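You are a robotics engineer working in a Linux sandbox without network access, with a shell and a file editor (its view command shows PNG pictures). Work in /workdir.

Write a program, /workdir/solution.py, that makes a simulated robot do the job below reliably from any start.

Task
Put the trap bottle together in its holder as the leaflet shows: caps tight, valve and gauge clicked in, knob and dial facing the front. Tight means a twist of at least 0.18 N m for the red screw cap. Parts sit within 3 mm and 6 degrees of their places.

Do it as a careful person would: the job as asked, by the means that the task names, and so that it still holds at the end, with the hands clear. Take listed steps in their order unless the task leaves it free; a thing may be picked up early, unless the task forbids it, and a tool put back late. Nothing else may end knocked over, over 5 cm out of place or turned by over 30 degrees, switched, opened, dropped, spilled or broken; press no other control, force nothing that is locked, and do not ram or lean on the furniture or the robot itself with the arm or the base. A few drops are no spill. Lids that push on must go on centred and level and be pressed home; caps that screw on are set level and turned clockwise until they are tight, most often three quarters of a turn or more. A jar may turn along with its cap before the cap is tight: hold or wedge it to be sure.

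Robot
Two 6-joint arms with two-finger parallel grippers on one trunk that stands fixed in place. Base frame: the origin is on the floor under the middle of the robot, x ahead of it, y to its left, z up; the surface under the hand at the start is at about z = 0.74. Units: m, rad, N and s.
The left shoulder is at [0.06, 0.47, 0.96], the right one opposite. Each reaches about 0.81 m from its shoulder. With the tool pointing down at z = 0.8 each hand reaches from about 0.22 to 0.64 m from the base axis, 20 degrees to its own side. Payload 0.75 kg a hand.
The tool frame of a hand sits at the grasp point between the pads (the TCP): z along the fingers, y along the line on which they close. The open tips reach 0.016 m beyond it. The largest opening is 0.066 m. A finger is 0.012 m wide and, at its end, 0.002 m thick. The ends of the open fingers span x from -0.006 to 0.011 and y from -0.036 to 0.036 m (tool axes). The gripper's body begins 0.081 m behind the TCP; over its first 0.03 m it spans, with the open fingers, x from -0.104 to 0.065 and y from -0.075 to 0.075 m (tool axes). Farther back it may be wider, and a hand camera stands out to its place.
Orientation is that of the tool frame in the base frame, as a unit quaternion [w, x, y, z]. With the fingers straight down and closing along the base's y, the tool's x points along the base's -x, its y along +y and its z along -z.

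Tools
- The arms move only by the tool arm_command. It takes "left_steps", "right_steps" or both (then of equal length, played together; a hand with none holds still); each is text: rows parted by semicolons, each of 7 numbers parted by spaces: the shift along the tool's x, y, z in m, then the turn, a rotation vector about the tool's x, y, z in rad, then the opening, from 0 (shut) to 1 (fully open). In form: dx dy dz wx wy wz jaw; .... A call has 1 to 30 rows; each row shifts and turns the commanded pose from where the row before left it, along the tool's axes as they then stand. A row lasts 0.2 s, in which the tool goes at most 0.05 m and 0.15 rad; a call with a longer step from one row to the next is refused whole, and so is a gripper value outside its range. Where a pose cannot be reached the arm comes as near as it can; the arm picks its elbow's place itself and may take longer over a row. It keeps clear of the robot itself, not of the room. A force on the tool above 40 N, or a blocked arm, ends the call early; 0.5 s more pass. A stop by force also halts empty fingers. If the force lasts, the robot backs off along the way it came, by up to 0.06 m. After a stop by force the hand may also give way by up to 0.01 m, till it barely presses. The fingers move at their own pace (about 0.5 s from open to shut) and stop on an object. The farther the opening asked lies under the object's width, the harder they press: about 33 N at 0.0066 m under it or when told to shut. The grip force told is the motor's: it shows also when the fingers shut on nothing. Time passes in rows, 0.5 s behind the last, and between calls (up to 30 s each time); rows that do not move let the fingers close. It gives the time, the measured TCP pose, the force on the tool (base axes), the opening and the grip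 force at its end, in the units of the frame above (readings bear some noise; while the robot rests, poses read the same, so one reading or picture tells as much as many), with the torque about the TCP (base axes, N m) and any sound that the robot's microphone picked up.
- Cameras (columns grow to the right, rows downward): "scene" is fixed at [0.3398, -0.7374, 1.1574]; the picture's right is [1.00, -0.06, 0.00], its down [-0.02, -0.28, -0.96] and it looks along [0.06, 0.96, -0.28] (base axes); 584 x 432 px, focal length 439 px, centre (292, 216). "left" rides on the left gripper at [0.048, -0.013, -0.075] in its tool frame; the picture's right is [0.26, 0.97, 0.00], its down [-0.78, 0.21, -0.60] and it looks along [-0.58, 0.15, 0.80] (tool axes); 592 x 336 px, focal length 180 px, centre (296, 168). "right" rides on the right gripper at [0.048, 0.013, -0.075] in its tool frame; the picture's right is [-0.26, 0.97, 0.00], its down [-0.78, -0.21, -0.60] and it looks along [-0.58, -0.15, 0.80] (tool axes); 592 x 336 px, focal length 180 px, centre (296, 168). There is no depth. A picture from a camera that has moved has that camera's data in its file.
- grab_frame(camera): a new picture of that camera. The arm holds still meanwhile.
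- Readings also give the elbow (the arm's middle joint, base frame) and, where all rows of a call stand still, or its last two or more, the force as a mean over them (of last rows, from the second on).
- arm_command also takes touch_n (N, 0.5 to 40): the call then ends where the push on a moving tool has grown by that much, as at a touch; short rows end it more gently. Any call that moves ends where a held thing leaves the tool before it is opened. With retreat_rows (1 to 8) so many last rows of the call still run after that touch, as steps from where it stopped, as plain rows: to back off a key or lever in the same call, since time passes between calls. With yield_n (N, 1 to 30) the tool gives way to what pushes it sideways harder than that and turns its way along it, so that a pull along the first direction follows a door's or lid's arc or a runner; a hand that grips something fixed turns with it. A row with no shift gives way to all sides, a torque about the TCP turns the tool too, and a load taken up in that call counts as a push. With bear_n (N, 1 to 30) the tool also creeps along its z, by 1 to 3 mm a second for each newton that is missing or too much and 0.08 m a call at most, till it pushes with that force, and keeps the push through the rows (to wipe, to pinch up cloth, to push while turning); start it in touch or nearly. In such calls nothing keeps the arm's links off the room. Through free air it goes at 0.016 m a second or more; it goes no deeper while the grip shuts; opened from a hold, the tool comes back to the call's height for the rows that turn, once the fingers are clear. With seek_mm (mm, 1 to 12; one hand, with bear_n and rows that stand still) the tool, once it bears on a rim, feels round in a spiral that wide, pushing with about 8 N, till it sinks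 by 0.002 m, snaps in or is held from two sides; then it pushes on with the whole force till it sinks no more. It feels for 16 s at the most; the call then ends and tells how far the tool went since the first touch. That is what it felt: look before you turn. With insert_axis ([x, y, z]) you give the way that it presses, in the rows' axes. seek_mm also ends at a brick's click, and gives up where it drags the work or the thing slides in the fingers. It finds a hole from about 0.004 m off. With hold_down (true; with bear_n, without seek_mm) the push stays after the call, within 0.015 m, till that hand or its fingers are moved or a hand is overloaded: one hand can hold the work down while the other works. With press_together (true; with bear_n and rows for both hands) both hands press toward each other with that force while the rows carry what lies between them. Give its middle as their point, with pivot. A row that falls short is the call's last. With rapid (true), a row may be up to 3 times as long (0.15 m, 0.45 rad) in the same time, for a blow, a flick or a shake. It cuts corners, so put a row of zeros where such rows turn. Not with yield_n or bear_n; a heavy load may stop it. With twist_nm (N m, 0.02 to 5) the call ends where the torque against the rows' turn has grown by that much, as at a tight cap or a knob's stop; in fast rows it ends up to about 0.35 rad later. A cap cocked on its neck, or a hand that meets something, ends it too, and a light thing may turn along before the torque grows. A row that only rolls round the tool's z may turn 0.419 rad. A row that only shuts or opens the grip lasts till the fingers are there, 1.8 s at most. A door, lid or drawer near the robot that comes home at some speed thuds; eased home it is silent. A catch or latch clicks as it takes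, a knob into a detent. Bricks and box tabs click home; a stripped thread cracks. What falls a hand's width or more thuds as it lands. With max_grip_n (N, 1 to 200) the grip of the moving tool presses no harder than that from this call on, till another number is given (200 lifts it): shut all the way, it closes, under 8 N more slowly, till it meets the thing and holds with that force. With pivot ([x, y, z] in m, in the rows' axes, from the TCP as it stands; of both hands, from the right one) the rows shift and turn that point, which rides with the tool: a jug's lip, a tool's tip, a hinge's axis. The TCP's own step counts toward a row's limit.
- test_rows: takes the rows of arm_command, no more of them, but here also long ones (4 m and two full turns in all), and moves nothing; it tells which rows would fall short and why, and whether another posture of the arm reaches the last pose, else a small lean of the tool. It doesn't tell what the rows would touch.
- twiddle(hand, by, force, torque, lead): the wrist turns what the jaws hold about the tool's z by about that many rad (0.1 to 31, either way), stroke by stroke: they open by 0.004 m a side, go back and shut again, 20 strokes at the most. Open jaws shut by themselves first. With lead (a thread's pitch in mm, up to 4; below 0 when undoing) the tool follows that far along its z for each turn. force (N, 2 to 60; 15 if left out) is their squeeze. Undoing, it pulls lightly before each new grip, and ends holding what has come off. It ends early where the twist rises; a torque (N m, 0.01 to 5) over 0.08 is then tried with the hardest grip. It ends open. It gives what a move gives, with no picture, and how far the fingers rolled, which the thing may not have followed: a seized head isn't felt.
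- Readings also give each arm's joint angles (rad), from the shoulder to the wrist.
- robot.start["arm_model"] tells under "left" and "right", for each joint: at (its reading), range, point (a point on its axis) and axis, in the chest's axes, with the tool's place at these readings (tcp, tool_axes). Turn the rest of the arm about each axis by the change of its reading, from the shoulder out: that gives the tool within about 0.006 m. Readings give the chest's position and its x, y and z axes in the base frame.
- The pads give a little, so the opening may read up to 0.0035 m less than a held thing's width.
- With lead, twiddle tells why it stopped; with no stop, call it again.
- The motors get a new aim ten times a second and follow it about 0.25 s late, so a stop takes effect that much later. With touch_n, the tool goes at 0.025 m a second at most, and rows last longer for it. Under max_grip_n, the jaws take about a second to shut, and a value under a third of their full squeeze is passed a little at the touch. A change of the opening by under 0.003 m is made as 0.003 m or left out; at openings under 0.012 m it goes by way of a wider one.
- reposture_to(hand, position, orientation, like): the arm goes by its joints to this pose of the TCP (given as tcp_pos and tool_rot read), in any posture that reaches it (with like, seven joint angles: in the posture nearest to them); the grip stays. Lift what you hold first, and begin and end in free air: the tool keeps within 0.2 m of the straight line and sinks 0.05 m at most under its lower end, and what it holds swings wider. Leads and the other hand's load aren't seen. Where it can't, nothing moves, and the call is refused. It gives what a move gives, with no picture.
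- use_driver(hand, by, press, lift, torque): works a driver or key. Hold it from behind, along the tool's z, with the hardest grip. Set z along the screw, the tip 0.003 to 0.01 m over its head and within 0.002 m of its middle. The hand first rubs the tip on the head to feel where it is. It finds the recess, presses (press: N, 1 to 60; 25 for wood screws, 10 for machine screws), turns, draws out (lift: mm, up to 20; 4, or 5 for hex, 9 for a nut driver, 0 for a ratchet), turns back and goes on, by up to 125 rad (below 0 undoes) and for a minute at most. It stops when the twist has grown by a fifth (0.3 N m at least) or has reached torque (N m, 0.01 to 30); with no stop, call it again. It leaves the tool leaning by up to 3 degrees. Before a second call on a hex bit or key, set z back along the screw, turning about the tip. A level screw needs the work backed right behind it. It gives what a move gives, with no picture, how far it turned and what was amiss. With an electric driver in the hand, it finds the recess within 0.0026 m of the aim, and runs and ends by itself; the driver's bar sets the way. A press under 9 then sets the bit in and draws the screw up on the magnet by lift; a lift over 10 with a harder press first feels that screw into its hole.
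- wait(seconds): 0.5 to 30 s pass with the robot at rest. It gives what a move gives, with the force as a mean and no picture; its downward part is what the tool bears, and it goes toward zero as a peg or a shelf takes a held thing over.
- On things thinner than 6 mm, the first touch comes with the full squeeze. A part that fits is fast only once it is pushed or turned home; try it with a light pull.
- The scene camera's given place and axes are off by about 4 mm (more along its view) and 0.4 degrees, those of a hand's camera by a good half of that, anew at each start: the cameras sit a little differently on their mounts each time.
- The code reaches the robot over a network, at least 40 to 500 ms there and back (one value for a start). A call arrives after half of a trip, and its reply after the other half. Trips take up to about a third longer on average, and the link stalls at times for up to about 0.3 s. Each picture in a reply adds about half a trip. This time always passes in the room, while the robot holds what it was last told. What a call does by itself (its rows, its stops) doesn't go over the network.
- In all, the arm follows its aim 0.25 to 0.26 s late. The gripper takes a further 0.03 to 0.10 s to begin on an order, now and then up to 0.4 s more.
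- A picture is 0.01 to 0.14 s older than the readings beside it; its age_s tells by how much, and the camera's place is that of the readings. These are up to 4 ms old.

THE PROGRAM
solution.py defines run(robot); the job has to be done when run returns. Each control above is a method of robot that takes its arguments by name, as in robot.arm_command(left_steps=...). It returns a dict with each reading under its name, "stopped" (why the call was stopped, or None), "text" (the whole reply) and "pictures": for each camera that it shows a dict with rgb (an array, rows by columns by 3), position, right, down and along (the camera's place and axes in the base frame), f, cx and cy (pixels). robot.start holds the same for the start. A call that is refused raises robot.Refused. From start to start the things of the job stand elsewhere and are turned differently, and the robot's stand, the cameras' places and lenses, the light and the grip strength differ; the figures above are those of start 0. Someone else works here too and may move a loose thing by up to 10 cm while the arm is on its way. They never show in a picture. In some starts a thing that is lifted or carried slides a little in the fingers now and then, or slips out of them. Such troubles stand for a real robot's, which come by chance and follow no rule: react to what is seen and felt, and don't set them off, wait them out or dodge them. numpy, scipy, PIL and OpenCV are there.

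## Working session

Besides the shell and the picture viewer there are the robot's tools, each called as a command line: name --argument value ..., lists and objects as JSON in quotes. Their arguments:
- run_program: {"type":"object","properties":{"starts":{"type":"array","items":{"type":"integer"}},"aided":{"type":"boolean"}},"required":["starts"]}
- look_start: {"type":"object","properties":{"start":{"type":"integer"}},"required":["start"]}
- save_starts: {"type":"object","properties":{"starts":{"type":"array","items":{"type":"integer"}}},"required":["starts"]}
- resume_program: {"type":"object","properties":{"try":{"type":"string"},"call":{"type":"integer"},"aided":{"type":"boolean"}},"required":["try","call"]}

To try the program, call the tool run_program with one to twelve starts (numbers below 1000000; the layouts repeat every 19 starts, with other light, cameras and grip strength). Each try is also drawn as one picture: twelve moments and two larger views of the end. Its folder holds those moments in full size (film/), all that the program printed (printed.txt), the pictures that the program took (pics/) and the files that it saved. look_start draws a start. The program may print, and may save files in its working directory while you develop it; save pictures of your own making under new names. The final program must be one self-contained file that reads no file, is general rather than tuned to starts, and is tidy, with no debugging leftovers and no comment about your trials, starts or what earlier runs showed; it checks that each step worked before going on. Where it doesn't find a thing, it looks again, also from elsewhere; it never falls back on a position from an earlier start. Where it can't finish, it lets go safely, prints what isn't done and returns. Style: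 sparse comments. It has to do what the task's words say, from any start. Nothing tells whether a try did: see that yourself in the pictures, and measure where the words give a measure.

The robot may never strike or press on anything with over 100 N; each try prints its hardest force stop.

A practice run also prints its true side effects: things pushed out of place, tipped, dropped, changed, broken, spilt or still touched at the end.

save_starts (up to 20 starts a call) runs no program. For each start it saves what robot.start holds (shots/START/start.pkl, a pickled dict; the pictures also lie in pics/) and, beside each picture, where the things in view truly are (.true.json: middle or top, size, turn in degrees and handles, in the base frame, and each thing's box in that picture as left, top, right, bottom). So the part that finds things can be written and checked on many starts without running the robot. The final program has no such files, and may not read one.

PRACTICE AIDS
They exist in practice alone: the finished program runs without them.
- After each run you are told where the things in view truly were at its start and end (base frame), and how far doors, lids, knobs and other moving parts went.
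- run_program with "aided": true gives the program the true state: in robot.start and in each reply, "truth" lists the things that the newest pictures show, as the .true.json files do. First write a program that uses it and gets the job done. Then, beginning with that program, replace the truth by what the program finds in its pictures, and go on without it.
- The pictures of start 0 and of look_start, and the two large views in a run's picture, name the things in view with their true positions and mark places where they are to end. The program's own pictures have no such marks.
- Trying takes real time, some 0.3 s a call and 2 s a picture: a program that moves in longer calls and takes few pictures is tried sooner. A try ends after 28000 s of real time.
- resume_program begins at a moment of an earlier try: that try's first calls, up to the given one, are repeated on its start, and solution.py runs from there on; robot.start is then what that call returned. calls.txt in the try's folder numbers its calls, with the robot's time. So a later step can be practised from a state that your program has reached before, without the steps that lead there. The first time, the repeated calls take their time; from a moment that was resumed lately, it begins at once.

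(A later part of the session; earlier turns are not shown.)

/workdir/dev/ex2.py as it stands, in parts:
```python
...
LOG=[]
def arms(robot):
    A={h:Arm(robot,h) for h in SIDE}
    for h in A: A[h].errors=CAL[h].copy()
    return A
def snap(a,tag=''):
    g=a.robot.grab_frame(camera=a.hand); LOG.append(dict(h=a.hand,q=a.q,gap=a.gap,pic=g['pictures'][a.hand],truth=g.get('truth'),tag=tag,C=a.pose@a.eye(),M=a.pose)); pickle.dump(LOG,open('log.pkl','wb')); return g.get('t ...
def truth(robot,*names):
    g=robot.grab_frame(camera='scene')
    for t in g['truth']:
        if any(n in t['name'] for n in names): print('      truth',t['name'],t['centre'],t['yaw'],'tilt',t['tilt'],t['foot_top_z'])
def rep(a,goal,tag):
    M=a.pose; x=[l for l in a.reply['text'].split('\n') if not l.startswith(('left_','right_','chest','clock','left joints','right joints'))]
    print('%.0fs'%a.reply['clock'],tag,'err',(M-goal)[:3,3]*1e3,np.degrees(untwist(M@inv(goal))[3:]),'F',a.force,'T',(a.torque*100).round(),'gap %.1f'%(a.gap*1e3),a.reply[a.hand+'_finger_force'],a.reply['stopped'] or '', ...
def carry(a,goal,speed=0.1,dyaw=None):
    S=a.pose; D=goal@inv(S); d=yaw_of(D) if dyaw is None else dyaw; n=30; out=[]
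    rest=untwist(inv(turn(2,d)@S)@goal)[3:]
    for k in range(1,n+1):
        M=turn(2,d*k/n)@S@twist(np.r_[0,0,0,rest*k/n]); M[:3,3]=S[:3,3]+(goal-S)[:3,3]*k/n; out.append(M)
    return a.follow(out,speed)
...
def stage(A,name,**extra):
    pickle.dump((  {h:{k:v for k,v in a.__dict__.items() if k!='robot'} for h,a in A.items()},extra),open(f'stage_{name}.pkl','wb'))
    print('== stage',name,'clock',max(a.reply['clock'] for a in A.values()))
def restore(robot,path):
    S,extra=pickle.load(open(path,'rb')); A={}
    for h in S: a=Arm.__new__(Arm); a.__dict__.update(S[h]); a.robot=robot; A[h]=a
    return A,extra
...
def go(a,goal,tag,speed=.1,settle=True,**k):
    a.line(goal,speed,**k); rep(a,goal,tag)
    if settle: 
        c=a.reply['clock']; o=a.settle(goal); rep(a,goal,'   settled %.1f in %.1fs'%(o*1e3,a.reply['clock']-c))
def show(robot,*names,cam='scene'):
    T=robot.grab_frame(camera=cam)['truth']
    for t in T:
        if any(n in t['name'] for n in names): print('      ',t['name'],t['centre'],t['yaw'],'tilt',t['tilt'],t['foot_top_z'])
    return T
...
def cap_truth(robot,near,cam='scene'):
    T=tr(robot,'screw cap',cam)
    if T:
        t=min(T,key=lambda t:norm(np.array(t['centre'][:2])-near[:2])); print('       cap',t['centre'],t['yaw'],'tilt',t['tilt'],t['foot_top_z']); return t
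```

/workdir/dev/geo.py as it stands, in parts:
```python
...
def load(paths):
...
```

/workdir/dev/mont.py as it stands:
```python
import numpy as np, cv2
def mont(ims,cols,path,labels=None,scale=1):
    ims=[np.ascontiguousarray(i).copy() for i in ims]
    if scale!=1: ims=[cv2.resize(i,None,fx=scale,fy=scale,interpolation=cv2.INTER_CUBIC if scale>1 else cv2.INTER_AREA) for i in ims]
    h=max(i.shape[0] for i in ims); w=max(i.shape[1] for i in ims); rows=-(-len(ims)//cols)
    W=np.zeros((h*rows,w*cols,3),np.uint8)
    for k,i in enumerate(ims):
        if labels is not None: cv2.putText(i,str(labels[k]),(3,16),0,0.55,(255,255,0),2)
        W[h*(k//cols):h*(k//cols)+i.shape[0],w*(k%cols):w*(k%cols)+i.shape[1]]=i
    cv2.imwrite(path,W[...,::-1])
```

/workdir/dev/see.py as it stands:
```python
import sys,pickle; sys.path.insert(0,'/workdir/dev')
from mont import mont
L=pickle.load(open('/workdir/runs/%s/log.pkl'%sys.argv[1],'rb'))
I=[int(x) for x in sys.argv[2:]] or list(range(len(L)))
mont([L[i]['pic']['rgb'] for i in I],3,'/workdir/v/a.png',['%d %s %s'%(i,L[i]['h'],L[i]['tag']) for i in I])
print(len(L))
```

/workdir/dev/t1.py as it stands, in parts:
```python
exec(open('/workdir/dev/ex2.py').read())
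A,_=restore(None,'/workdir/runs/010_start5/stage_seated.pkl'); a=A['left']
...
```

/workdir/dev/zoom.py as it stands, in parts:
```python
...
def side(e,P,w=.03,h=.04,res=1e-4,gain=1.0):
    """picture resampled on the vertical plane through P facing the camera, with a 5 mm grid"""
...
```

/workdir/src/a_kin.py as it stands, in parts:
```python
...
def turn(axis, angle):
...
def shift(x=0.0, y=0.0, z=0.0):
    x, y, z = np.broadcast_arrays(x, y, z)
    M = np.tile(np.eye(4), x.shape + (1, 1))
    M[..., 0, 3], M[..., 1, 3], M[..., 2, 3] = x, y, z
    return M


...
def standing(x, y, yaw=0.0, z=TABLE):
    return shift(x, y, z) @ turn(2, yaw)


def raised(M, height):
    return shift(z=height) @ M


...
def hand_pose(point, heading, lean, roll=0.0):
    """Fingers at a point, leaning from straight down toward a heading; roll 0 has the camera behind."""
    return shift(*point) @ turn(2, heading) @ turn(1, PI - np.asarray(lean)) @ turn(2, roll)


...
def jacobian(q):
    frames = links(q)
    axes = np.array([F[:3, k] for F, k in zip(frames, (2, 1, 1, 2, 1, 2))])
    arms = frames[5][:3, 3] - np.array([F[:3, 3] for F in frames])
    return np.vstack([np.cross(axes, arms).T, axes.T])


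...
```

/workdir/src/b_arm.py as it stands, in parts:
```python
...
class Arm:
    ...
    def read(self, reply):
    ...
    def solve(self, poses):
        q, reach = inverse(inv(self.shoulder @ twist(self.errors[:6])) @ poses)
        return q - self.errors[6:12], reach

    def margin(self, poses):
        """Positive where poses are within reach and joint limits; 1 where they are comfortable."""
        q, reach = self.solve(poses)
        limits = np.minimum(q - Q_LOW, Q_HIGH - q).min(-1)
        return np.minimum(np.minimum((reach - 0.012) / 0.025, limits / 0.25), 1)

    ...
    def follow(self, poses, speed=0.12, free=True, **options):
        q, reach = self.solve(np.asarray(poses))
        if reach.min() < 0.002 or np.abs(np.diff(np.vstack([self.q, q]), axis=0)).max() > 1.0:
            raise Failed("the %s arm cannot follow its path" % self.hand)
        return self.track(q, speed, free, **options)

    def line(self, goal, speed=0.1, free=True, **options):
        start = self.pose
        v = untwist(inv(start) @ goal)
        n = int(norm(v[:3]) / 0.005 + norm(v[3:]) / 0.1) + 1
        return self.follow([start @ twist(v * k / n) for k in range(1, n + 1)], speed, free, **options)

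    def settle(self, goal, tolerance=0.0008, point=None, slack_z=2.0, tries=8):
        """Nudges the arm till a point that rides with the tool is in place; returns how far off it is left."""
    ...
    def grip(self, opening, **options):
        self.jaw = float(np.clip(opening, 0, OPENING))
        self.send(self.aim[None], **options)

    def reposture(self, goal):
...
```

```bash
cd /workdir && python3 - <<'EOF'
import re
s=open('runs/016_start5/printed.txt').read()
s=re.sub(r'\n +cap',' cap',s); s=re.sub(r'err \[.*?\] \[.*?\]','',s); print(s)
EOF
```

```text
174s turn -58  F [-4.9  3.2  2.3] T [20.  2.  4.] gap 32.3 30.4  cap [0.484, 0.077, 0.892] 16.0 tilt 0 [0.883, 0.902]
176s turn -73  F [-3.8  2.5  2.2] T [ 5. 12.  5.] gap 32.3 31.3  cap [0.484, 0.077, 0.892] 1.0 tilt 0 [0.882, 0.901]
178s turn -88  F [-5.   4.1  2. ] T [-5.  5.  8.] gap 32.3 30.9  cap [0.484, 0.077, 0.892] -14.0 tilt 0 [0.882, 0.901]
185s grip  F [-2.9  4.8  0.3] T [-11. -10.  -4.] gap 32.3 31.1  cap [0.484, 0.077, 0.892] -14.0 tilt 0 [0.882, 0.901]
187s turn -13  F [ 4.7 -4.8 -1.1] T [-15. -13.   7.] gap 32.3 30.7  cap [0.484, 0.077, 0.892] -28.0 tilt 0 [0.882, 0.901]
189s turn -28  F [ 3.4 -4.   0.7] T [-8. 27.  8.] gap 32.3 30.9  cap [0.484, 0.077, 0.892] -43.0 tilt 0 [0.882, 0.901]
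191s turn -43  F [ 2.8 -3.6 -1.7] T [-28.   4.   4.] gap 32.3 30.6  cap [0.483, 0.076, 0.892] -59.0 tilt 0 [0.882, 0.902]
193s turn -58  F [-3.7  3.3  0.4] T [-18.  16.   5.] gap 32.3 30.6  cap [0.484, 0.077, 0.891] -73.0 tilt 0 [0.882, 0.901]
195s turn -73  F [-3.1  1.8  1.5] T [ 2. 29.  5.] gap 32.3 30.9  cap [0.483, 0.076, 0.892] -89.0 tilt 0 [0.882, 0.901]
197s turn -88  F [-4.9  2.3  0.8] T [-17.  22.   5.] gap 32.3 30.5  cap [0.482, 0.077, 0.892] -103.0 tilt 1 [0.882, 0.901]
204s grip  F [-3.8  4.9  0.3] T [-18.  -4.  -6.] gap 32.3 31.4  cap [0.484, 0.078, 0.891] -103.0 tilt 0 [0.881, 0.9]
206s turn -13  F [ 3.7 -4.9  0.1] T [21. 23.  8.] gap 32.3 30.7  cap [0.484, 0.077, 0.891] -119.0 tilt 0 [0.881, 0.9]
208s turn -28  F [ 2.5 -3.2 -0.3] T [8. 2. 4.] gap 32.3 30.8  cap [0.484, 0.077, 0.891] -133.0 tilt 0 [0.881, 0.9]
210s turn -43  F [ 5.2 -4.8 -0.7] T [25. 10.  1.] gap 32.3 30.8  cap [0.484, 0.077, 0.891] -148.0 tilt 0 [0.881, 0.9]
212s turn -58  F [-3.7  2.8 -0.9] T [  6. -15.   4.] gap 32.3 30.7  cap [0.484, 0.077, 0.89] -164.0 tilt 0 [0.881, 0.9]
214s turn -73  F [-3.9  3.7 -1. ] T [-10. -31.  10.] gap 32.3 30.8  cap [0.484, 0.077, 0.89] -179.0 tilt 0 [0.881, 0.9]
215s turn -88  F [-4.2  2.8  0.7] T [26. -6.  9.] gap 32.3 31.4  cap [0.484, 0.078, 0.89] 167.0 tilt 0 [0.881, 0.9]
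223s grip  F [-2.5  3.8  1. ] T [ 8. -4.  9.] gap 32.6 31.3  cap [0.484, 0.078, 0.89] 167.0 tilt 0 [0.881, 0.9]
225s turn -13  F [ 3.5 -5.3  0.3] T [ 31. -21.   8.] gap 32.6 31.2  cap [0.485, 0.078, 0.89] 152.0 tilt 0 [0.88, 0.9]
227s turn -28  F [ 3.6 -4.2  0.2] T [9. 0. 6.] gap 32.6 30.5  cap [0.484, 0.077, 0.89] 137.0 tilt 0 [0.88, 0.899]
229s turn -43  F [ 2.8 -2.  -1.5] T [-13. -15.   6.] gap 32.6 30.9  cap [0.485, 0.077, 0.89] 122.0 tilt 0 [0.88, 0.899]
231s turn -58  F [-5.8  3.6  1.4] T [-10. -18.   7.] gap 32.6 30.6  cap [0.485, 0.077, 0.89] 107.0 tilt 0 [0.88, 0.899]
233s turn -73  F [-5.   3.3  1.2] T [-25.   1.   7.] gap 32.6 31.7  cap [0.485, 0.077, 0.889] 92.0 tilt 0 [0.88, 0.899]
234s turn -88  F [-3.   2.4  1.3] T [ 1. 20.  5.] gap 32.6 31.4  cap [0.485, 0.077, 0.889] 77.0 tilt 0 [0.88, 0.899]
244s grip  F [ 4.1 -4.9 -0.2] T [  5. -22.   4.] gap 32.3 31.2  cap [0.485, 0.078, 0.889] 77.0 tilt 0 [0.88, 0.899]
246s turn -13  F [ 5.4 -4.7  0.1] T [14. 17.  7.] gap 32.3 30.7  cap [0.485, 0.078, 0.889] 62.0 tilt 0 [0.88, 0.899]
248s turn -28  F [ 4.1 -4.3 -0.5] T [26. 12.  5.] gap 32.3 30.8  cap [0.484, 0.078, 0.889] 47.0 tilt 0 [0.879, 0.899]
250s turn -43  F [ 3.4 -2.5  0. ] T [  2. -10.   5.] gap 32.3 31.1  cap [0.484, 0.078, 0.889] 33.0 tilt 0 [0.879, 0.898]
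252s turn -58  F [-3.3  2.8  1.3] T [7. 5. 9.] gap 32.3 31.4  cap [0.484, 0.078, 0.889] 18.0 tilt 0 [0.879, 0.898]
254s turn -73  F [-3.9  3.2  1.6] T [18.  8.  8.] gap 32.3 31.3  cap [0.484, 0.078, 0.888] 3.0 tilt 0 [0.879, 0.898]
256s turn -88  F [-4.2  3.   1.5] T [ 8. 18.  7.] gap 32.3 31.3  cap [0.484, 0.078, 0.888] -12.0 tilt 0 [0.879, 0.898]
263s grip  F [-4.2  5.4  0.1] T [  7. -30.   4.] gap 32.3 31.0  cap [0.484, 0.077, 0.888] -12.0 tilt 0 [0.879, 0.898]
265s turn -13  F [ 4.1 -5.4 -1.3] T [14. 12. 11.] gap 32.3 31.4  cap [0.485, 0.077, 0.888] -27.0 tilt 0 [0.879, 0.898]
267s turn -28  F [ 4.8 -4.6 -1.8] T [11.  4.  6.] gap 32.3 31.1  cap [0.485, 0.077, 0.888] -42.0 tilt 0 [0.879, 0.898]
269s turn -43  F [ 5.1 -4.5 -1.4] T [11. 11.  4.] gap 32.3 30.2  cap [0.484, 0.078, 0.888] -57.0 tilt 0 [0.878, 0.897]
271s turn -58  F [-2.3  2.3  0.2] T [10.  2.  3.] gap 32.3 31.0  cap [0.484, 0.078, 0.888] -73.0 tilt 0 [0.878, 0.897]
273s turn -73  F [-3.5  3.4 -0.4] T [-3. 18. 12.] gap 32.3 31.4  cap [0.484, 0.078, 0.888] -88.0 tilt 0 [0.878, 0.897]
275s turn -88  F [-6.3  4.  -0.3] T [-13. -15.   7.] gap 32.3 31.0  cap [0.484, 0.078, 0.887] -103.0 tilt 0 [0.878, 0.897]
285s grip  F [-0.1  0.   0.1] T [-5.  8. -2.] gap 32.3 31.2  cap [0.484, 0.078, 0.887] -103.0 tilt 0 [0.878, 0.897]
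288s up  F [-0.4  0.6 -2.7] T [-5. -1. -2.] gap 46.2 0.0  cap [0.484, 0.077, 0.887] -103.0 tilt 0 [0.878, 0.897]
       three-neck bottle [0.47, 0.04, 0.816] -91.0 tilt 0 [0.746, 0.886]
       long dip tube [0.484, 0.077, 0.847] -90.0 tilt 0 [0.768, 0.926]
== stage cap1 clock 287.8
```

```bash
cd /workdir && tail -1 runs/016_start5/calls.txt && cat > solution.py <<'EOF'
exec(open('/workdir/dev/ex2.py').read())
def run(robot):
    A,_=restore(robot,'/workdir/runs/016_start5/stage_cap1.pkl'); a=A['left']; b=A['right']
    lean=rad(30); G=lambda p,h: hand_pose(p,h,lean)@shift(z=-.007)
    n=np.array([.484,.0775,.8895]); h0=-43; h=h0+45; a.line(raised(G(n,rad(h)),.05)); a.line(G(n,rad(h)),.05)
    for s in range(7):
        a.settle(G(n,rad(h))); a.grip(0); step=15
        while h>h0-44:
            h2=h-step; a.follow([raised(G(n,rad(x)),-.001) for x in np.linspace(h,h2,4)[1:]],.08,free=False); h=h2
            rep(a,G(n,rad(h)),'turn %d'%h); t=cap_truth(robot,n)
            if abs(a.torque[2])>.16: step=4
            if abs(a.torque[2])>.9: break
        if abs(a.torque[2])>.9: break
        a.grip(.046); a.follow([G(n,rad(x)) for x in np.linspace(h,h0+45,12)],.2); h=h0+45
        n[2]=t['foot_top_z'][0]+.0115
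    a.grip(.046); go(a,raised(a.pose,.05),'up',settle=False); snap(a); snap(b); cap_truth(robot,n); show(robot,'dip','bottle')
    stage(A,'cap1')
EOF
cat > dev/pr.py <<'EOF'
import re,sys
s=open('/workdir/runs/%s/printed.txt'%sys.argv[1]).read()
s=re.sub(r'\n {5,}',' | ',s)
if len(sys.argv)>2: s=re.sub(r'err \[.*?\] \[.*?\]','',s)
print(re.sub(r' +',' ',s))
EOF
```

```text
348 288.2 s grab_frame
```

resume_program --try "016_start5" --call 348 --aided true

```text
start 5: the program ran to its end; ended at 463 s after 199 calls; force stops 0; side effects: none; picture: runs/017_start5/film.png
truly, at the start (base frame, m): three-neck bottle middle [0.484, -0.227, 0.81], turned -2.0 degrees; long dip tube middle [0.571, 0.114, 0.833], turned -78.0 degrees; short outlet tube middle [0.582, 0.064, 0.876], turned -78.0 degrees; red screw cap middle [0.452, 0.202, 0.749], turned 38.0 degrees; red screw cap middle [0.349, 0.12, 0.749], turned -97.0 degrees; vent valve middle [0.291, -0.027, 0.782], turned -85.0 degrees; vacuum gauge middle [0.304, -0.091, 0.789], turned -85.0 degrees; fitting block middle [0.302, -0.061, 0.753], turned -85.0 degrees; tube stand middle [0.577, 0.089, 0.806], turned -78.0 degrees; orange lead middle [0.359, -0.352, 0.743]; orange plug middle [0.451, -0.329, 0.746], turned 90.0 degrees; orange plug middle [0.451, -0.376, 0.746], turned 90.0 degrees; orange plug middle [0.451, -0.424, 0.746], turned 90.0 degrees; orange lead middle [0.359, -0.447, 0.743]
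truly, at the end (base frame, m): three-neck bottle middle [0.468, 0.039, 0.816], turned -94.0 degrees; long dip tube middle [0.484, 0.075, 0.847], turned -94.0 degrees; short outlet tube middle [0.479, 0.002, 0.891], turned -94.0 degrees; red screw cap middle [0.484, 0.075, 0.883], turned -168.0 degrees; red screw cap middle [0.349, 0.12, 0.749], turned -97.0 degrees; vent valve middle [0.291, -0.027, 0.782], turned -85.0 degrees; vacuum gauge middle [0.304, -0.091, 0.789], turned -85.0 degrees; tube stand middle [0.577, 0.089, 0.806], turned -78.0 degrees; fitting block middle [0.302, -0.061, 0.753], turned -85.0 degrees; leaflet middle [0.773, 0.022, 0.873], turned -79.0 degrees; orange plug middle [0.451, -0.329, 0.746], turned 90.0 degrees; orange lead middle [0.359, -0.352, 0.743]; orange plug middle [0.451, -0.376, 0.746], turned 90.0 degrees; orange plug middle [0.451, -0.424, 0.746], turned 90.0 degrees
67.0 tilt 0 [0.874, 0.893]
440s turn -41 err [-0.3 -1.1  0. ] [-0.7  0.5  1.1] F [ 4.5 -4.8  0.4] T [ 3. 10. 55.] gap 33.0 30.8 
       cap [0.484, 0.076, 0.883] -167.0 tilt 0 [0.874, 0.893]
441s turn -45 err [ 0.2 -1.5  0.2] [-0.4  0.5  0.9] F [-5.3  3.7  0.5] T [  1. -10.  48.] gap 33.3 30.9 
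       cap [0.484, 0.076, 0.883] -168.0 tilt 0 [0.874, 0.893]
443s turn -49 err [ 0.3 -1.7  0.2] [-0.6  0.4  0.5] F [-4.3  2.   3.5] T [-8.  4. 35.] gap 33.3 30.9 
       cap [0.484, 0.076, 0.883] -168.0 tilt 0 [0.874, 0.893]
444s turn -53 err [-0.3 -1.1  0.4] [-0.3  0.1  0.1] F [-5.1  4.2  1.8] T [  3. -17.  23.] gap 33.0 31.3 
       cap [0.484, 0.076, 0.883] -168.0 tilt 0 [0.874, 0.893]
445s turn -57 err [-0.  -1.4  0.5] [-0.2  0.   0.2] F [-4.1  2.7  0.5] T [ 1. -4. 20.] gap 32.6 31.0 
       cap [0.484, 0.075, 0.883] -168.0 tilt 0 [0.874, 0.893]
446s turn -61 err [-0.  -1.3  0.5] [-0.2  0.3  0.5] F [-4.6  1.8  0.2] T [  9. -15.  47.] gap 32.6 31.2 
       cap [0.484, 0.076, 0.883] -168.0 tilt 0 [0.874, 0.893]
447s turn -65 err [-0.2 -0.9  0.6] [-0.7  0.4  0.9] F [-5.9  1.2  0.8] T [  5. -14.  71.] gap 32.6 30.6 
       cap [0.484, 0.075, 0.883] -168.0 tilt 0 [0.874, 0.893]
448s turn -69 err [ 0.3 -1.7  0.8] [-0.6  0.6  1.2] F [-5.8  3.3 -0.2] T [  0. -19.  82.] gap 32.6 31.3 
       cap [0.484, 0.075, 0.883] -168.0 tilt 0 [0.874, 0.893]
449s turn -73 err [ 0.2 -1.4  0.8] [-0.6  0.4  1. ] F [-5.1  1.9  0.1] T [-1. -7. 59.] gap 33.0 30.9 
       cap [0.484, 0.075, 0.883] -168.0 tilt 0 [0.874, 0.893]
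450s turn -77 err [ 0.3 -1.6  0.8] [-0.4  0.3  0.7] F [-5.1  2.   1. ] T [ 0. -2. 47.] gap 33.3 31.2 
       cap [0.484, 0.075, 0.883] -168.0 tilt 0 [0.874, 0.893]
452s turn -81 err [-0.  -0.7  0.6] [-0.4 -0.1  0.5] F [-4.7  1.8  1.1] T [-2.  0. 37.] gap 33.3 31.1 
       cap [0.484, 0.075, 0.883] -168.0 tilt 0 [0.874, 0.893]
453s turn -85 err [ 0.4 -0.1  0.8] [-0.4  0.1  0.5] F [-5.3  2.3  0.1] T [-5.  2. 31.] gap 33.0 31.3 
       cap [0.484, 0.075, 0.883] -168.0 tilt 0 [0.874, 0.893]
454s turn -89 err [0.4 0.2 0.9] [-0.2 -0.2  0.3] F [-5.3  1.5  0.1] T [ 1. -7. 30.] gap 32.6 31.2 
       cap [0.484, 0.075, 0.883] -168.0 tilt 0 [0.874, 0.893]
463s up err [-0.1 -1.4  0.9] [-0.3  0.2  0.2] F [ 0.1  0.1 -2.5] T [-2. -4.  2.] gap 45.6 0.1 
       cap [0.484, 0.075, 0.883] -168.0 tilt 0 [0.874, 0.893]
       three-neck bottle [0.468, 0.039, 0.816] -94.0 tilt 0 [0.746, 0.886]
       long dip tube [0.484, 0.075, 0.847] -94.0 tilt 0 [0.768, 0.926]
== stage cap1 clock 462.6
```

```bash
cd /workdir && python3 - <<'EOF'
import re
s=open('runs/017_start5/printed.txt').read()
R=re.findall(r'turn (-?\d+) .*?T \[.*?(-?\d+)\.\] gap ([\d.]+).*?\n +cap \[.*?, ([\d.]+)\] (-?\d+)',s)
print(' | '.join('%s:%s,%s'%(r[0],r[1],r[4]) for r in R))
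EOF
tail -1 runs/017_start5/calls.txt; grep -c crack runs/017_start5/printed.txt
cat > dev/t2.py <<'EOF'
exec(open('/workdir/dev/ex2.py').read())
np.set_printoptions(precision=2,suppress=True,linewidth=170)
S=[]
for r in sys.argv[1:]: S+=pickle.load(open('/workdir/runs/%s/sent.pkl'%r,'rb'))
tau=np.array([-jacobian(s['q']).T@np.r_[s['F'],s['T']] for s in S]); lag=np.array([s['aim']-s['q']-SAG for s in S])
for j in range(6):
    k=np.polyfit(tau[:,j],lag[:,j],1); print(j,'K %.1f'%(1/k[0]),'off %.1f'%(k[1]*1e3),'res mrad %.1f'%(np.std(np.polyval(k,tau[:,j])-lag[:,j])*1e3),'tau range',tau[:,j].min().round(2),tau[:,j].max().round(2))
EOF
python3 dev/t2.py 015_start5 016_start5 017_start5
```

```text
-13:7,-118 | -28:8,-133 | -43:5,-148 | -58:7,-163 | -73:6,-177 | -88:6,167 | -13:5,153 | -28:5,138 | -43:7,123 | -58:6,107 | -73:2,92 | -88:11,77 | -13:4,62 | -28:7,47 | -43:5,32 | -58:9,17 | -73:9,2 | -88:7,-13 | -13:7,-28 | -28:9,-42 | -43:4,-57 | -58:7,-73 | -73:7,-88 | -88:7,-102 | -13:8,-118 | -28:5,-132 | -43:8,-148 | -58:59,-162 | -62:77,-164 | -66:63,-165 | -70:56,-166 | -74:50,-166 | -78:42,-166 | -82:31,-166 | -86:20,-166 | -90:55,-166 | -13:54,-166 | -17:44,-166 | -21:29,-166 | -25:26,-166 | -29:41,-166 | -33:61,-166 | -37:62,-166 | -41:56,-166 | -45:49,-166 | -49:26,-166 | -53:34,-166 | -57:44,-166 | -61:51,-166 | -65:5,-164 | -69:18,-164 | -73:26,-165 | -77:30,-165 | -81:40,-165 | -85:44,-166 | -89:27,-166 | -13:54,-166 | -17:46,-167 | -21:39,-167 | -25:28,-167 | -29:43,-167 | -33:65,-167 | -37:86,-167 | -41:55,-167 | -45:48,-168 | -49:35,-168 | -53:23,-168 | -57:20,-168 | -61:47,-168 | -65:71,-168 | -69:82,-168 | -73:59,-168 | -77:47,-168 | -81:37,-168 | -85:31,-168 | -89:30,-168
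547 462.9 s grab_frame
0
0 K 150.4 off 3.2 res mrad 3.7 tau range -0.97 1.97
1 K 265.8 off 7.7 res mrad 13.8 tau range -1.63 8.06
2 K 150.7 off -6.0 res mrad 5.7 tau range -2.05 3.04
3 K 211.3 off -3.5 res mrad 6.3 tau range -0.34 0.67
4 K -274.3 off 4.8 res mrad 5.2 tau range -1.3 1.51
5 K 24.2 off 5.6 res mrad 7.5 tau range -0.11 0.66
```

```bash
cd /workdir && cat >> dev/ex2.py <<'EOF'
def view(a,eye,target,upx,row=-.35):
    """tool pose whose camera is at eye and sees target in the picture's upper part; upx: where the picture's down points"""
    z=np.subtract(target,eye); z/=norm(z); x=np.cross(upx,z); x/=norm(x)
    C=shift(*eye); C[:3,:3]=np.stack([x,np.cross(z,x),z],1)
    return C@turn(0,row)@inv(a.eye())
EOF
cat > solution.py <<'EOF'
exec(open('/workdir/dev/ex2.py').read())
def run(robot):
    A=arms(robot); a=A['left']; b=A['right']
    V=view(b,[.36,-.10,1.10],[.36,.14,1.13],[0,0,1.]); print(b.margin(V),b.solve(V))
    b.reposture(V); robot.wait(seconds=.5); b.read(robot.wait(seconds=.5)); snap(b,'bg'); a.grip(.04)
    for lean,hd,p in ((90,0,[.45,.14,1.13]),(90,-35,[.43,.08,1.13]),(45,0,[.42,.14,1.08])):
        for k,roll in enumerate(range(-150,151,25)):
            M=hand_pose(p,rad(hd),rad(lean),rad(roll))
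            if a.margin(M)<0: continue
            a.reposture(M); a.read(robot.wait(seconds=.5)); snap(b); LOG[-1]['other']=a.pose; LOG[-1]['ogap']=a.gap
    pickle.dump(LOG,open('log.pkl','wb')); print(len(LOG))
EOF
python3 - <<'EOF'
exec(open('/workdir/dev/ex2.py').read())
A,_=restore(None,'/workdir/runs/010_start5/stage_seated.pkl'); a=A['left']; b=A['right']
V=view(b,[.36,-.10,1.10],[.36,.14,1.13],[0,0,1.]); print(b.margin(V),b.solve(V)); np.set_printoptions(precision=3); print(V)
for lean,hd,p in ((90,0,[.45,.14,1.13]),(90,-35,[.43,.08,1.13]),(45,0,[.42,.14,1.08])): print([a.margin(hand_pose(p,rad(hd),rad(lean),rad(roll))).round(1).item() for roll in range(-150,151,25)])
EOF
```

```text
1.0 (array([ 0.7,  0.1,  1.7,  1.6,  0.8, -2. ]), np.float64(0.16128277402886093))
[[ 0.255 -0.967  0.001  0.359]
 [-0.156 -0.04   0.987 -0.017]
 [-0.954 -0.252 -0.161  1.135]
 [ 0.     0.     0.     1.   ]]
[1.0, 1.0, 1.0, -0.0, -0.0, 1.0, 1.0, 1.0, 1.0, 1.0, 1.0, 1.0, 1.0]
[1.0, 1.0, 1.0, 1.0, 0.4, -0.4, 1.0, 1.0, 1.0, 1.0, 1.0, 1.0, 1.0]
[1.0, 0.1, -0.2, 1.0, 1.0, 1.0, 1.0, 1.0, 1.0, 1.0, 1.0, 1.0, 1.0]
```

run_program --starts '[5]' --aided true

```text
start 5: the program ran to its end; ended at 100 s after 110 calls; force stops 0; side effects: none; picture: runs/018_start5/film.png
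truly, at the start (base frame, m): three-neck bottle middle [0.484, -0.227, 0.81], turned -2.0 degrees; long dip tube middle [0.571, 0.114, 0.833], turned -78.0 degrees; short outlet tube middle [0.582, 0.064, 0.876], turned -78.0 degrees; red screw cap middle [0.452, 0.202, 0.749], turned 38.0 degrees; red screw cap middle [0.349, 0.12, 0.749], turned -97.0 degrees; vent valve middle [0.291, -0.027, 0.782], turned -85.0 degrees; vacuum gauge middle [0.304, -0.091, 0.789], turned -85.0 degrees; fitting block middle [0.302, -0.061, 0.753], turned -85.0 degrees; tube stand middle [0.577, 0.089, 0.806], turned -78.0 degrees; orange lead middle [0.359, -0.352, 0.743]; orange plug middle [0.451, -0.329, 0.746], turned 90.0 degrees; orange plug middle [0.451, -0.376, 0.746], turned 90.0 degrees; orange plug middle [0.451, -0.424, 0.746], turned 90.0 degrees; orange lead middle [0.359, -0.447, 0.743]
truly, at the end (base frame, m): three-neck bottle middle [0.484, -0.227, 0.81], turned -2.0 degrees; long dip tube middle [0.571, 0.114, 0.833], turned -78.0 degrees; short outlet tube middle [0.582, 0.064, 0.876], turned -78.0 degrees; red screw cap middle [0.452, 0.202, 0.749], turned 38.0 degrees; red screw cap middle [0.349, 0.12, 0.749], turned -97.0 degrees; vent valve middle [0.291, -0.027, 0.782], turned -85.0 degrees; vacuum gauge middle [0.304, -0.091, 0.789], turned -85.0 degrees; tube stand middle [0.577, 0.089, 0.806], turned -78.0 degrees; fitting block middle [0.302, -0.061, 0.753], turned -85.0 degrees
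1.0 (array([ 0.7,  0.1,  1.7,  1.6,  0.8, -2. ]), np.float64(0.16128277402886093))
36
```

```bash
cd /workdir && python3 dev/see.py 018_start5 0 1 4 6 8 11 14 18 22 25 28 32
```

```text
36
```

View /workdir/v/a.png

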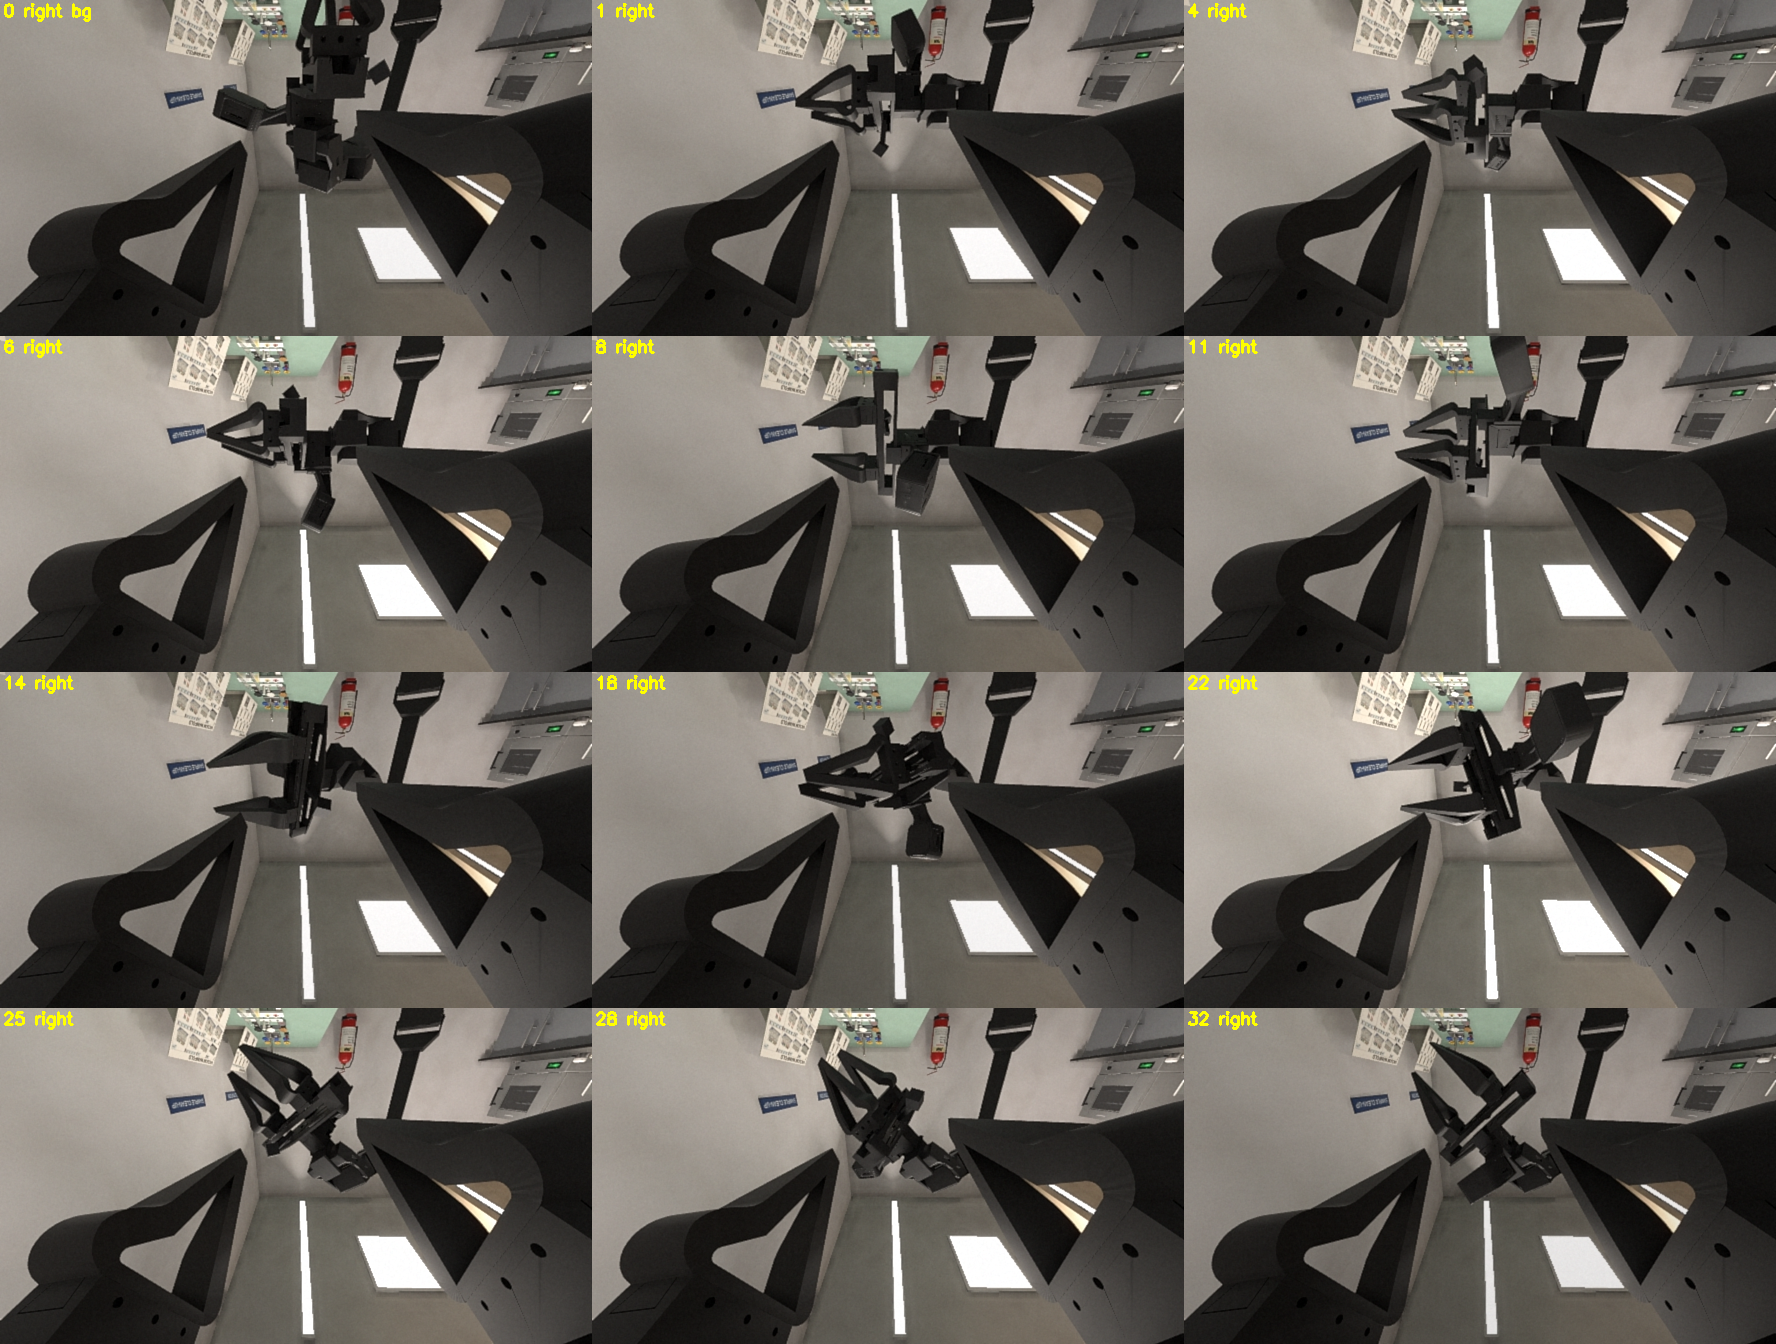

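```bash
cd /workdir && cat > dev/hull.py <<'EOF'
import pickle,numpy as np,cv2,sys
sys.path.insert(0,'/workdir/dev')
from mont import mont
L=pickle.load(open('/workdir/runs/018_start5/log.pkl','rb'))[1:]
r=.0015
x=np.arange(-.12,.08,r); y=np.arange(-.09,.09,r); z=np.arange(.03,-.21,-r)
P=np.stack(np.meshgrid(x,y,z,indexing='ij'),-1).reshape(-1,3).astype(np.float32)
cnt=np.zeros(len(P),np.int8)
for e in L:
    M=(np.linalg.inv(e['C'])@e['other']).astype(np.float32); p=P@M[:3,:3].T+M[:3,3]
    u=(p[:,:2]/np.maximum(p[:,2:],.01)*e['pic']['f']+[296,168]).astype(int)
    ok=(u[:,0]>=0)&(u[:,0]<592)&(u[:,1]>=0)&(u[:,1]<336)
    g=e['pic']['rgb'].max(2)>100; g=cv2.morphologyEx(g.astype(np.uint8),cv2.MORPH_OPEN,np.ones((3,3)))
    cnt[ok]+=g[u[ok,1],u[ok,0]]
V=(cnt<=2).reshape(len(x),len(y),len(z))
def draw(A,a,b):
    im=np.repeat(cv2.resize((255-A.T*160).astype(np.uint8),None,fx=6,fy=6,interpolation=0)[...,None],3,2)
    for v in np.arange(-.2,.1,.01):
        i=int((v-a[0])/(a[1]-a[0])*6+3); j=int((v-b[0])/(b[1]-b[0])*6+3)
        if 0<=i<im.shape[1]: im[:,i]=(255,0,0) if abs(v)<1e-6 else (150,200,255); cv2.putText(im,'%d'%round(v*100),(i-8,12),0,.4,(0,0,0),1)
        if 0<=j<im.shape[0]: im[j]=(255,0,0) if abs(v)<1e-6 else (150,200,255); cv2.putText(im,'%d'%round(v*100),(0,j+4),0,.4,(0,0,0),1)
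    return im
mont([draw(V.any(1),x,z),draw(V.any(0),y,z)],2,'/workdir/v/a.png')
print(L[0]['ogap'])
for zz in (.014,.008,0,-.01,-.02,-.03,-.04,-.05,-.06,-.07):
    k=np.abs(z-zz).argmin()
    for s in (1,-1):
        S=V[:,:,k]&(s*y>.015)[None]&(np.abs(x)<.038)[:,None]
        i,j=np.nonzero(S)
        if len(i): print('z %.3f side %d x %.4f..%.4f y %.4f..%.4f'%(zz,s,x[i].min(),x[i].max(),(s*y[j]).min(),(s*y[j]).max()),end='   ')
    print()
EOF
python3 dev/hull.py
```

```text
0.0401


z 0.000 side 1 x 0.0000..0.0045 y 0.0225..0.0240   
z -0.010 side 1 x -0.0060..0.0120 y 0.0210..0.0300   z -0.010 side -1 x -0.0090..0.0090 y 0.0240..0.0315   
z -0.020 side 1 x -0.0120..0.0135 y 0.0240..0.0330   z -0.020 side -1 x -0.0135..0.0120 y 0.0255..0.0345   
z -0.030 side 1 x -0.0150..0.0165 y 0.0240..0.0360   z -0.030 side -1 x -0.0180..0.0165 y 0.0270..0.0390   
z -0.040 side 1 x -0.0210..0.0195 y 0.0240..0.0405   z -0.040 side -1 x -0.0240..0.0210 y 0.0270..0.0420   
z -0.050 side 1 x -0.0255..0.0255 y 0.0270..0.0435   z -0.050 side -1 x -0.0255..0.0255 y 0.0300..0.0450   
z -0.060 side 1 x -0.0225..0.0240 y 0.0255..0.0465   z -0.060 side -1 x -0.0270..0.0225 y 0.0270..0.0480   
z -0.070 side 1 x -0.0165..0.0180 y 0.0225..0.0450   z -0.070 side -1 x -0.0195..0.0165 y 0.0270..0.0495   
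```

View /workdir/v/a.png

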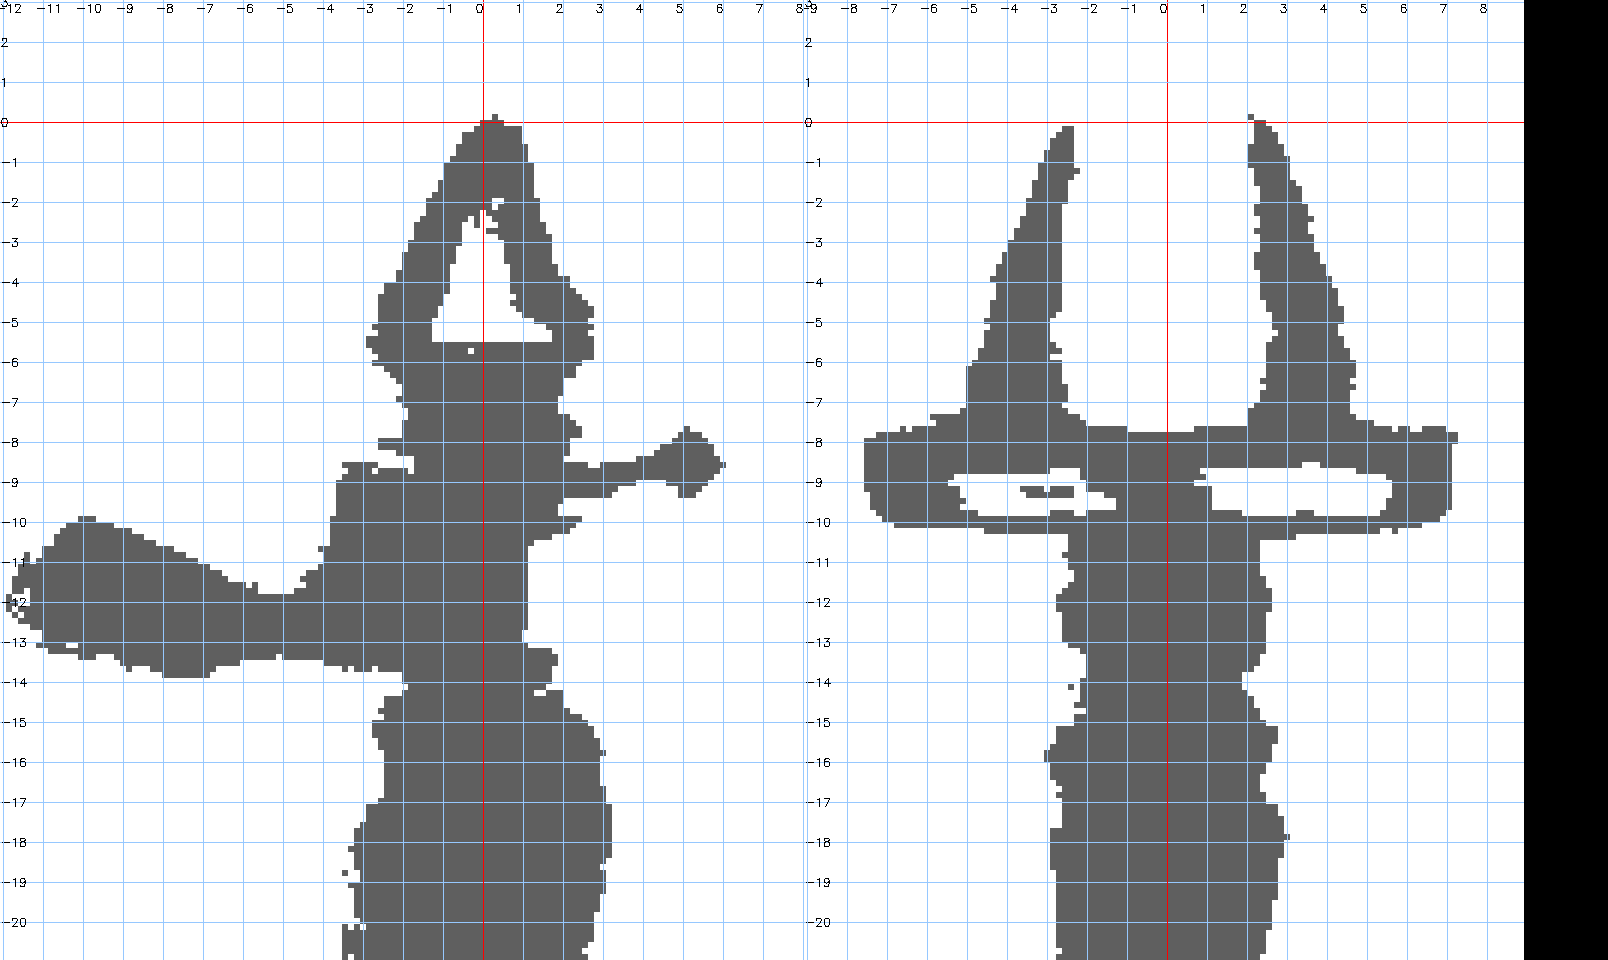

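```bash
cd /workdir && cat > solution.py <<'EOF'
exec(open('/workdir/dev/ex2.py').read())
def run(robot):
    A,_=restore(robot,'/workdir/runs/017_start5/stage_cap1.pkl'); a=A['right']; b=A['left']
    B=standing(.4815,.0381,rad(176),.746); V0=standing(.299,-.0261,rad(-175.1),.766); V1=raised(B,.116)
    G=hand_pose([0,0,.041],rad(-90),rad(35))@shift(z=-.004); W=V0@G; P=V1@G
    Vw=hand_pose([.40,.13,.93],rad(-35),rad(50))
    print(a.margin(W),a.margin(raised(W,.06)),a.margin(P),a.margin(raised(P,.06)),b.margin(Vw))
    b.line(raised(b.pose,.05)); b.reposture(hand_pose([.38,.25,1.0],rad(-35),rad(35)))
    a.line(raised(a.pose,.03)); a.reposture(raised(W,.1)); a.grip(.042); go(a,raised(W,.04),'pre'); snap(a)
    go(a,W,'at',.04); snap(a); a.grip(0); rep(a,W,'grip'); show(robot,'vent')
    go(a,raised(W,.03),'lift',.03,False); snap(a); show(robot,'vent','block'); go(a,raised(W,.19),'lift',.1,False); snap(a)
    carry(a,raised(P,.07)); b.reposture(Vw); b.grip(.066); snap(b); go(a,raised(P,.024),'over',.05); snap(a); snap(b); show(robot,'vent','bottle')
    stage(A,'over')
    for z in (.014,.008,.004,0,-.004):
        go(a,raised(P,z),'down %g'%z,.03,False,free=False); show(robot,'vent')
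    snap(a); snap(b)
    stage(A,'on')
EOF
```

```text
(no output)
```

resume_program --try "017_start5" --call 547 --aided true

```text
start 5: the program ran to its end; ended at 510 s after 56 calls; force stops 0; side effects: wb valve is still touched; picture: runs/019_start5/film.png
truly, at the start (base frame, m): three-neck bottle middle [0.484, -0.227, 0.81], turned -2.0 degrees; long dip tube middle [0.571, 0.114, 0.833], turned -78.0 degrees; short outlet tube middle [0.582, 0.064, 0.876], turned -78.0 degrees; red screw cap middle [0.452, 0.202, 0.749], turned 38.0 degrees; red screw cap middle [0.349, 0.12, 0.749], turned -97.0 degrees; vent valve middle [0.291, -0.027, 0.782], turned -85.0 degrees; vacuum gauge middle [0.304, -0.091, 0.789], turned -85.0 degrees; fitting block middle [0.302, -0.061, 0.753], turned -85.0 degrees; tube stand middle [0.577, 0.089, 0.806], turned -78.0 degrees; orange lead middle [0.359, -0.352, 0.743]; orange plug middle [0.451, -0.329, 0.746], turned 90.0 degrees; orange plug middle [0.451, -0.376, 0.746], turned 90.0 degrees; orange plug middle [0.451, -0.424, 0.746], turned 90.0 degrees; orange lead middle [0.359, -0.447, 0.743]
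truly, at the end (base frame, m): three-neck bottle middle [0.469, 0.04, 0.816], turned -93.0 degrees; long dip tube middle [0.485, 0.076, 0.847], turned -94.0 degrees; short outlet tube middle [0.48, 0.002, 0.891], turned -93.0 degrees; red screw cap middle [0.485, 0.076, 0.883], turned -167.0 degrees; red screw cap middle [0.349, 0.12, 0.749], turned -97.0 degrees; vent valve middle [0.475, 0.041, 0.885], turned -97.0 degrees; vacuum gauge middle [0.304, -0.091, 0.789], turned -85.0 degrees; tube stand middle [0.577, 0.089, 0.806], turned -78.0 degrees; fitting block middle [0.302, -0.061, 0.753], turned -85.0 degrees; leaflet middle [0.773, 0.022, 0.873], turned -79.0 degrees; orange plug middle [0.451, -0.329, 0.746], turned 90.0 degrees; orange lead middle [0.359, -0.352, 0.743]; orange plug middle [0.451, -0.376, 0.746], turned 90.0 degrees
0.6909827753446187 1.0 0.5427725999172942 -0.0311322484639516 -0.31253992208441794
472s pre err [ 0.2 -1.   0.7] [-0.1 -0.2 -0.2] F [0.9 0.  1.1] T [-2.  2.  5.] gap 41.8 0.0 
475s    settled 0.6 in 3.1s err [ 0.2 -0.2  1.1] [-0.  -0.1 -0.1] F [ 2.   3.5 -2.4] T [-2.  5.  2.] gap 41.8 0.1 
477s at err [-0.4 -0.7 -1. ] [ 0.4 -0.4 -0. ] F [0.8 0.  1.3] T [-3.  5.  3.] gap 41.8 0.2 
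483s    settled 0.8 in 6.3s err [ 0.8  0.1 -0.2] [-0.  -0.1 -0.3] F [-0.4 -0.2 -1.7] T [0. 1. 6.] gap 41.8 0.1 
484s grip err [1.2 0.8 0.9] [-0.1 -0.1 -0.3] F [ 0.  -0.4 -0.6] T [0. 0. 1.] gap 23.1 31.2 
       vent valve [0.293, -0.026, 0.784] -85.0 tilt 2 [0.749, 0.818]
486s lift err [1.1 0.9 1.1] [-0.3 -0.2  0.1] F [-0.3  0.6 -2.9] T [ 0.  2. -5.] gap 23.1 31.0 
       vent valve [0.293, -0.026, 0.814] -85.0 tilt 2 [0.78, 0.848]
       fitting block [0.302, -0.061, 0.753] -85.0 tilt 0 [0.74, 0.766]
489s lift err [-0.8 -0.3  3.6] [ 0.5 -0.  -0. ] F [ 0.8 -0.1 -2.3] T [ 6. -5.  0.] gap 22.8 30.5 
497s over err [ 1.2 -0.   1.8] [-0.2  0.  -0.2] F [ 6.3  6.7 -0.4] T [-9. -1. -4.] gap 22.8 31.2 
503s    settled 1.0 in 6.4s err [ 0.5  0.4 -1.7] [-0.   0.1 -0.1] F [ 7.6  7.  -1.2] T [-7.  4.  1.] gap 22.8 31.2 
       three-neck bottle [0.468, 0.039, 0.816] -94.0 tilt 0 [0.746, 0.886]
       vent valve [0.475, 0.039, 0.901] -96.0 tilt 1 [0.868, 0.935]
== stage over clock 503.3
505s down 0.014 err [0.5 0.5 1.8] [ 0.2 -0.  -0.1] F [6.6 5.6 0.2] T [-8.  1. -2.] gap 22.8 31.4 
       vent valve [0.475, 0.039, 0.894] -96.0 tilt 1 [0.861, 0.928]
506s down 0.008 err [0.9 1.4 2.3] [ 0.6 -0.  -0.3] F [-1.5 -1.3  3.3] T [4. 2. 2.] gap 22.8 31.3 
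       vent valve [0.475, 0.04, 0.889] -96.0 tilt 1 [0.855, 0.923]
507s down 0.004 err [1.  1.6 2.4] [ 0.5 -0.2 -0.4] F [2.9 1.6 8.7] T [-17.  13.   0.] gap 22.8 31.4 
       vent valve [0.475, 0.04, 0.885] -97.0 tilt 1 [0.851, 0.919]
508s down 0 err [1.1 1.7 6.3] [ 0.7 -0.2 -0.3] F [-3.7 -2.7  5.3] T [-3.  2. -5.] gap 22.8 31.1 
       vent valve [0.475, 0.04, 0.885] -96.0 tilt 1 [0.851, 0.919]
509s down -0.004 err [1.2 2.4 9.6] [ 1.  -0.3 -0.5] F [-1.2 -2.1  8.1] T [-11.  15.   2.] gap 22.8 31.2 
       vent valve [0.475, 0.041, 0.885] -97.0 tilt 1 [0.851, 0.918]
== stage on clock 509.2
```

```bash
cd /workdir && tail -1 runs/019_start5/calls.txt; python3 dev/see.py 019_start5; cp v/a.png v/b.png; python3 - <<'EOF'
import sys; sys.path.insert(0,'/workdir/dev')
from zoom import *
L=pickle.load(open('/workdir/runs/019_start5/log.pkl','rb'))
ims=[];lab=[]
for i,P in ((2,(.301,-.026,.80)),(4,(.4815,.038,.86)),(5,(.483,.038,.875)),(6,(.483,.038,.875)),(7,(.483,.039,.87)),(8,(.483,.039,.87))):
    im,el=side(L[i],np.array(P),h=.03,gain=1.6); ims.append(im); lab.append('      %d el %.0f'%(i,el))
mont(ims,3,'/workdir/v/a.png',lab)
EOF
```

```text
603 509.6 s grab_frame
9
```

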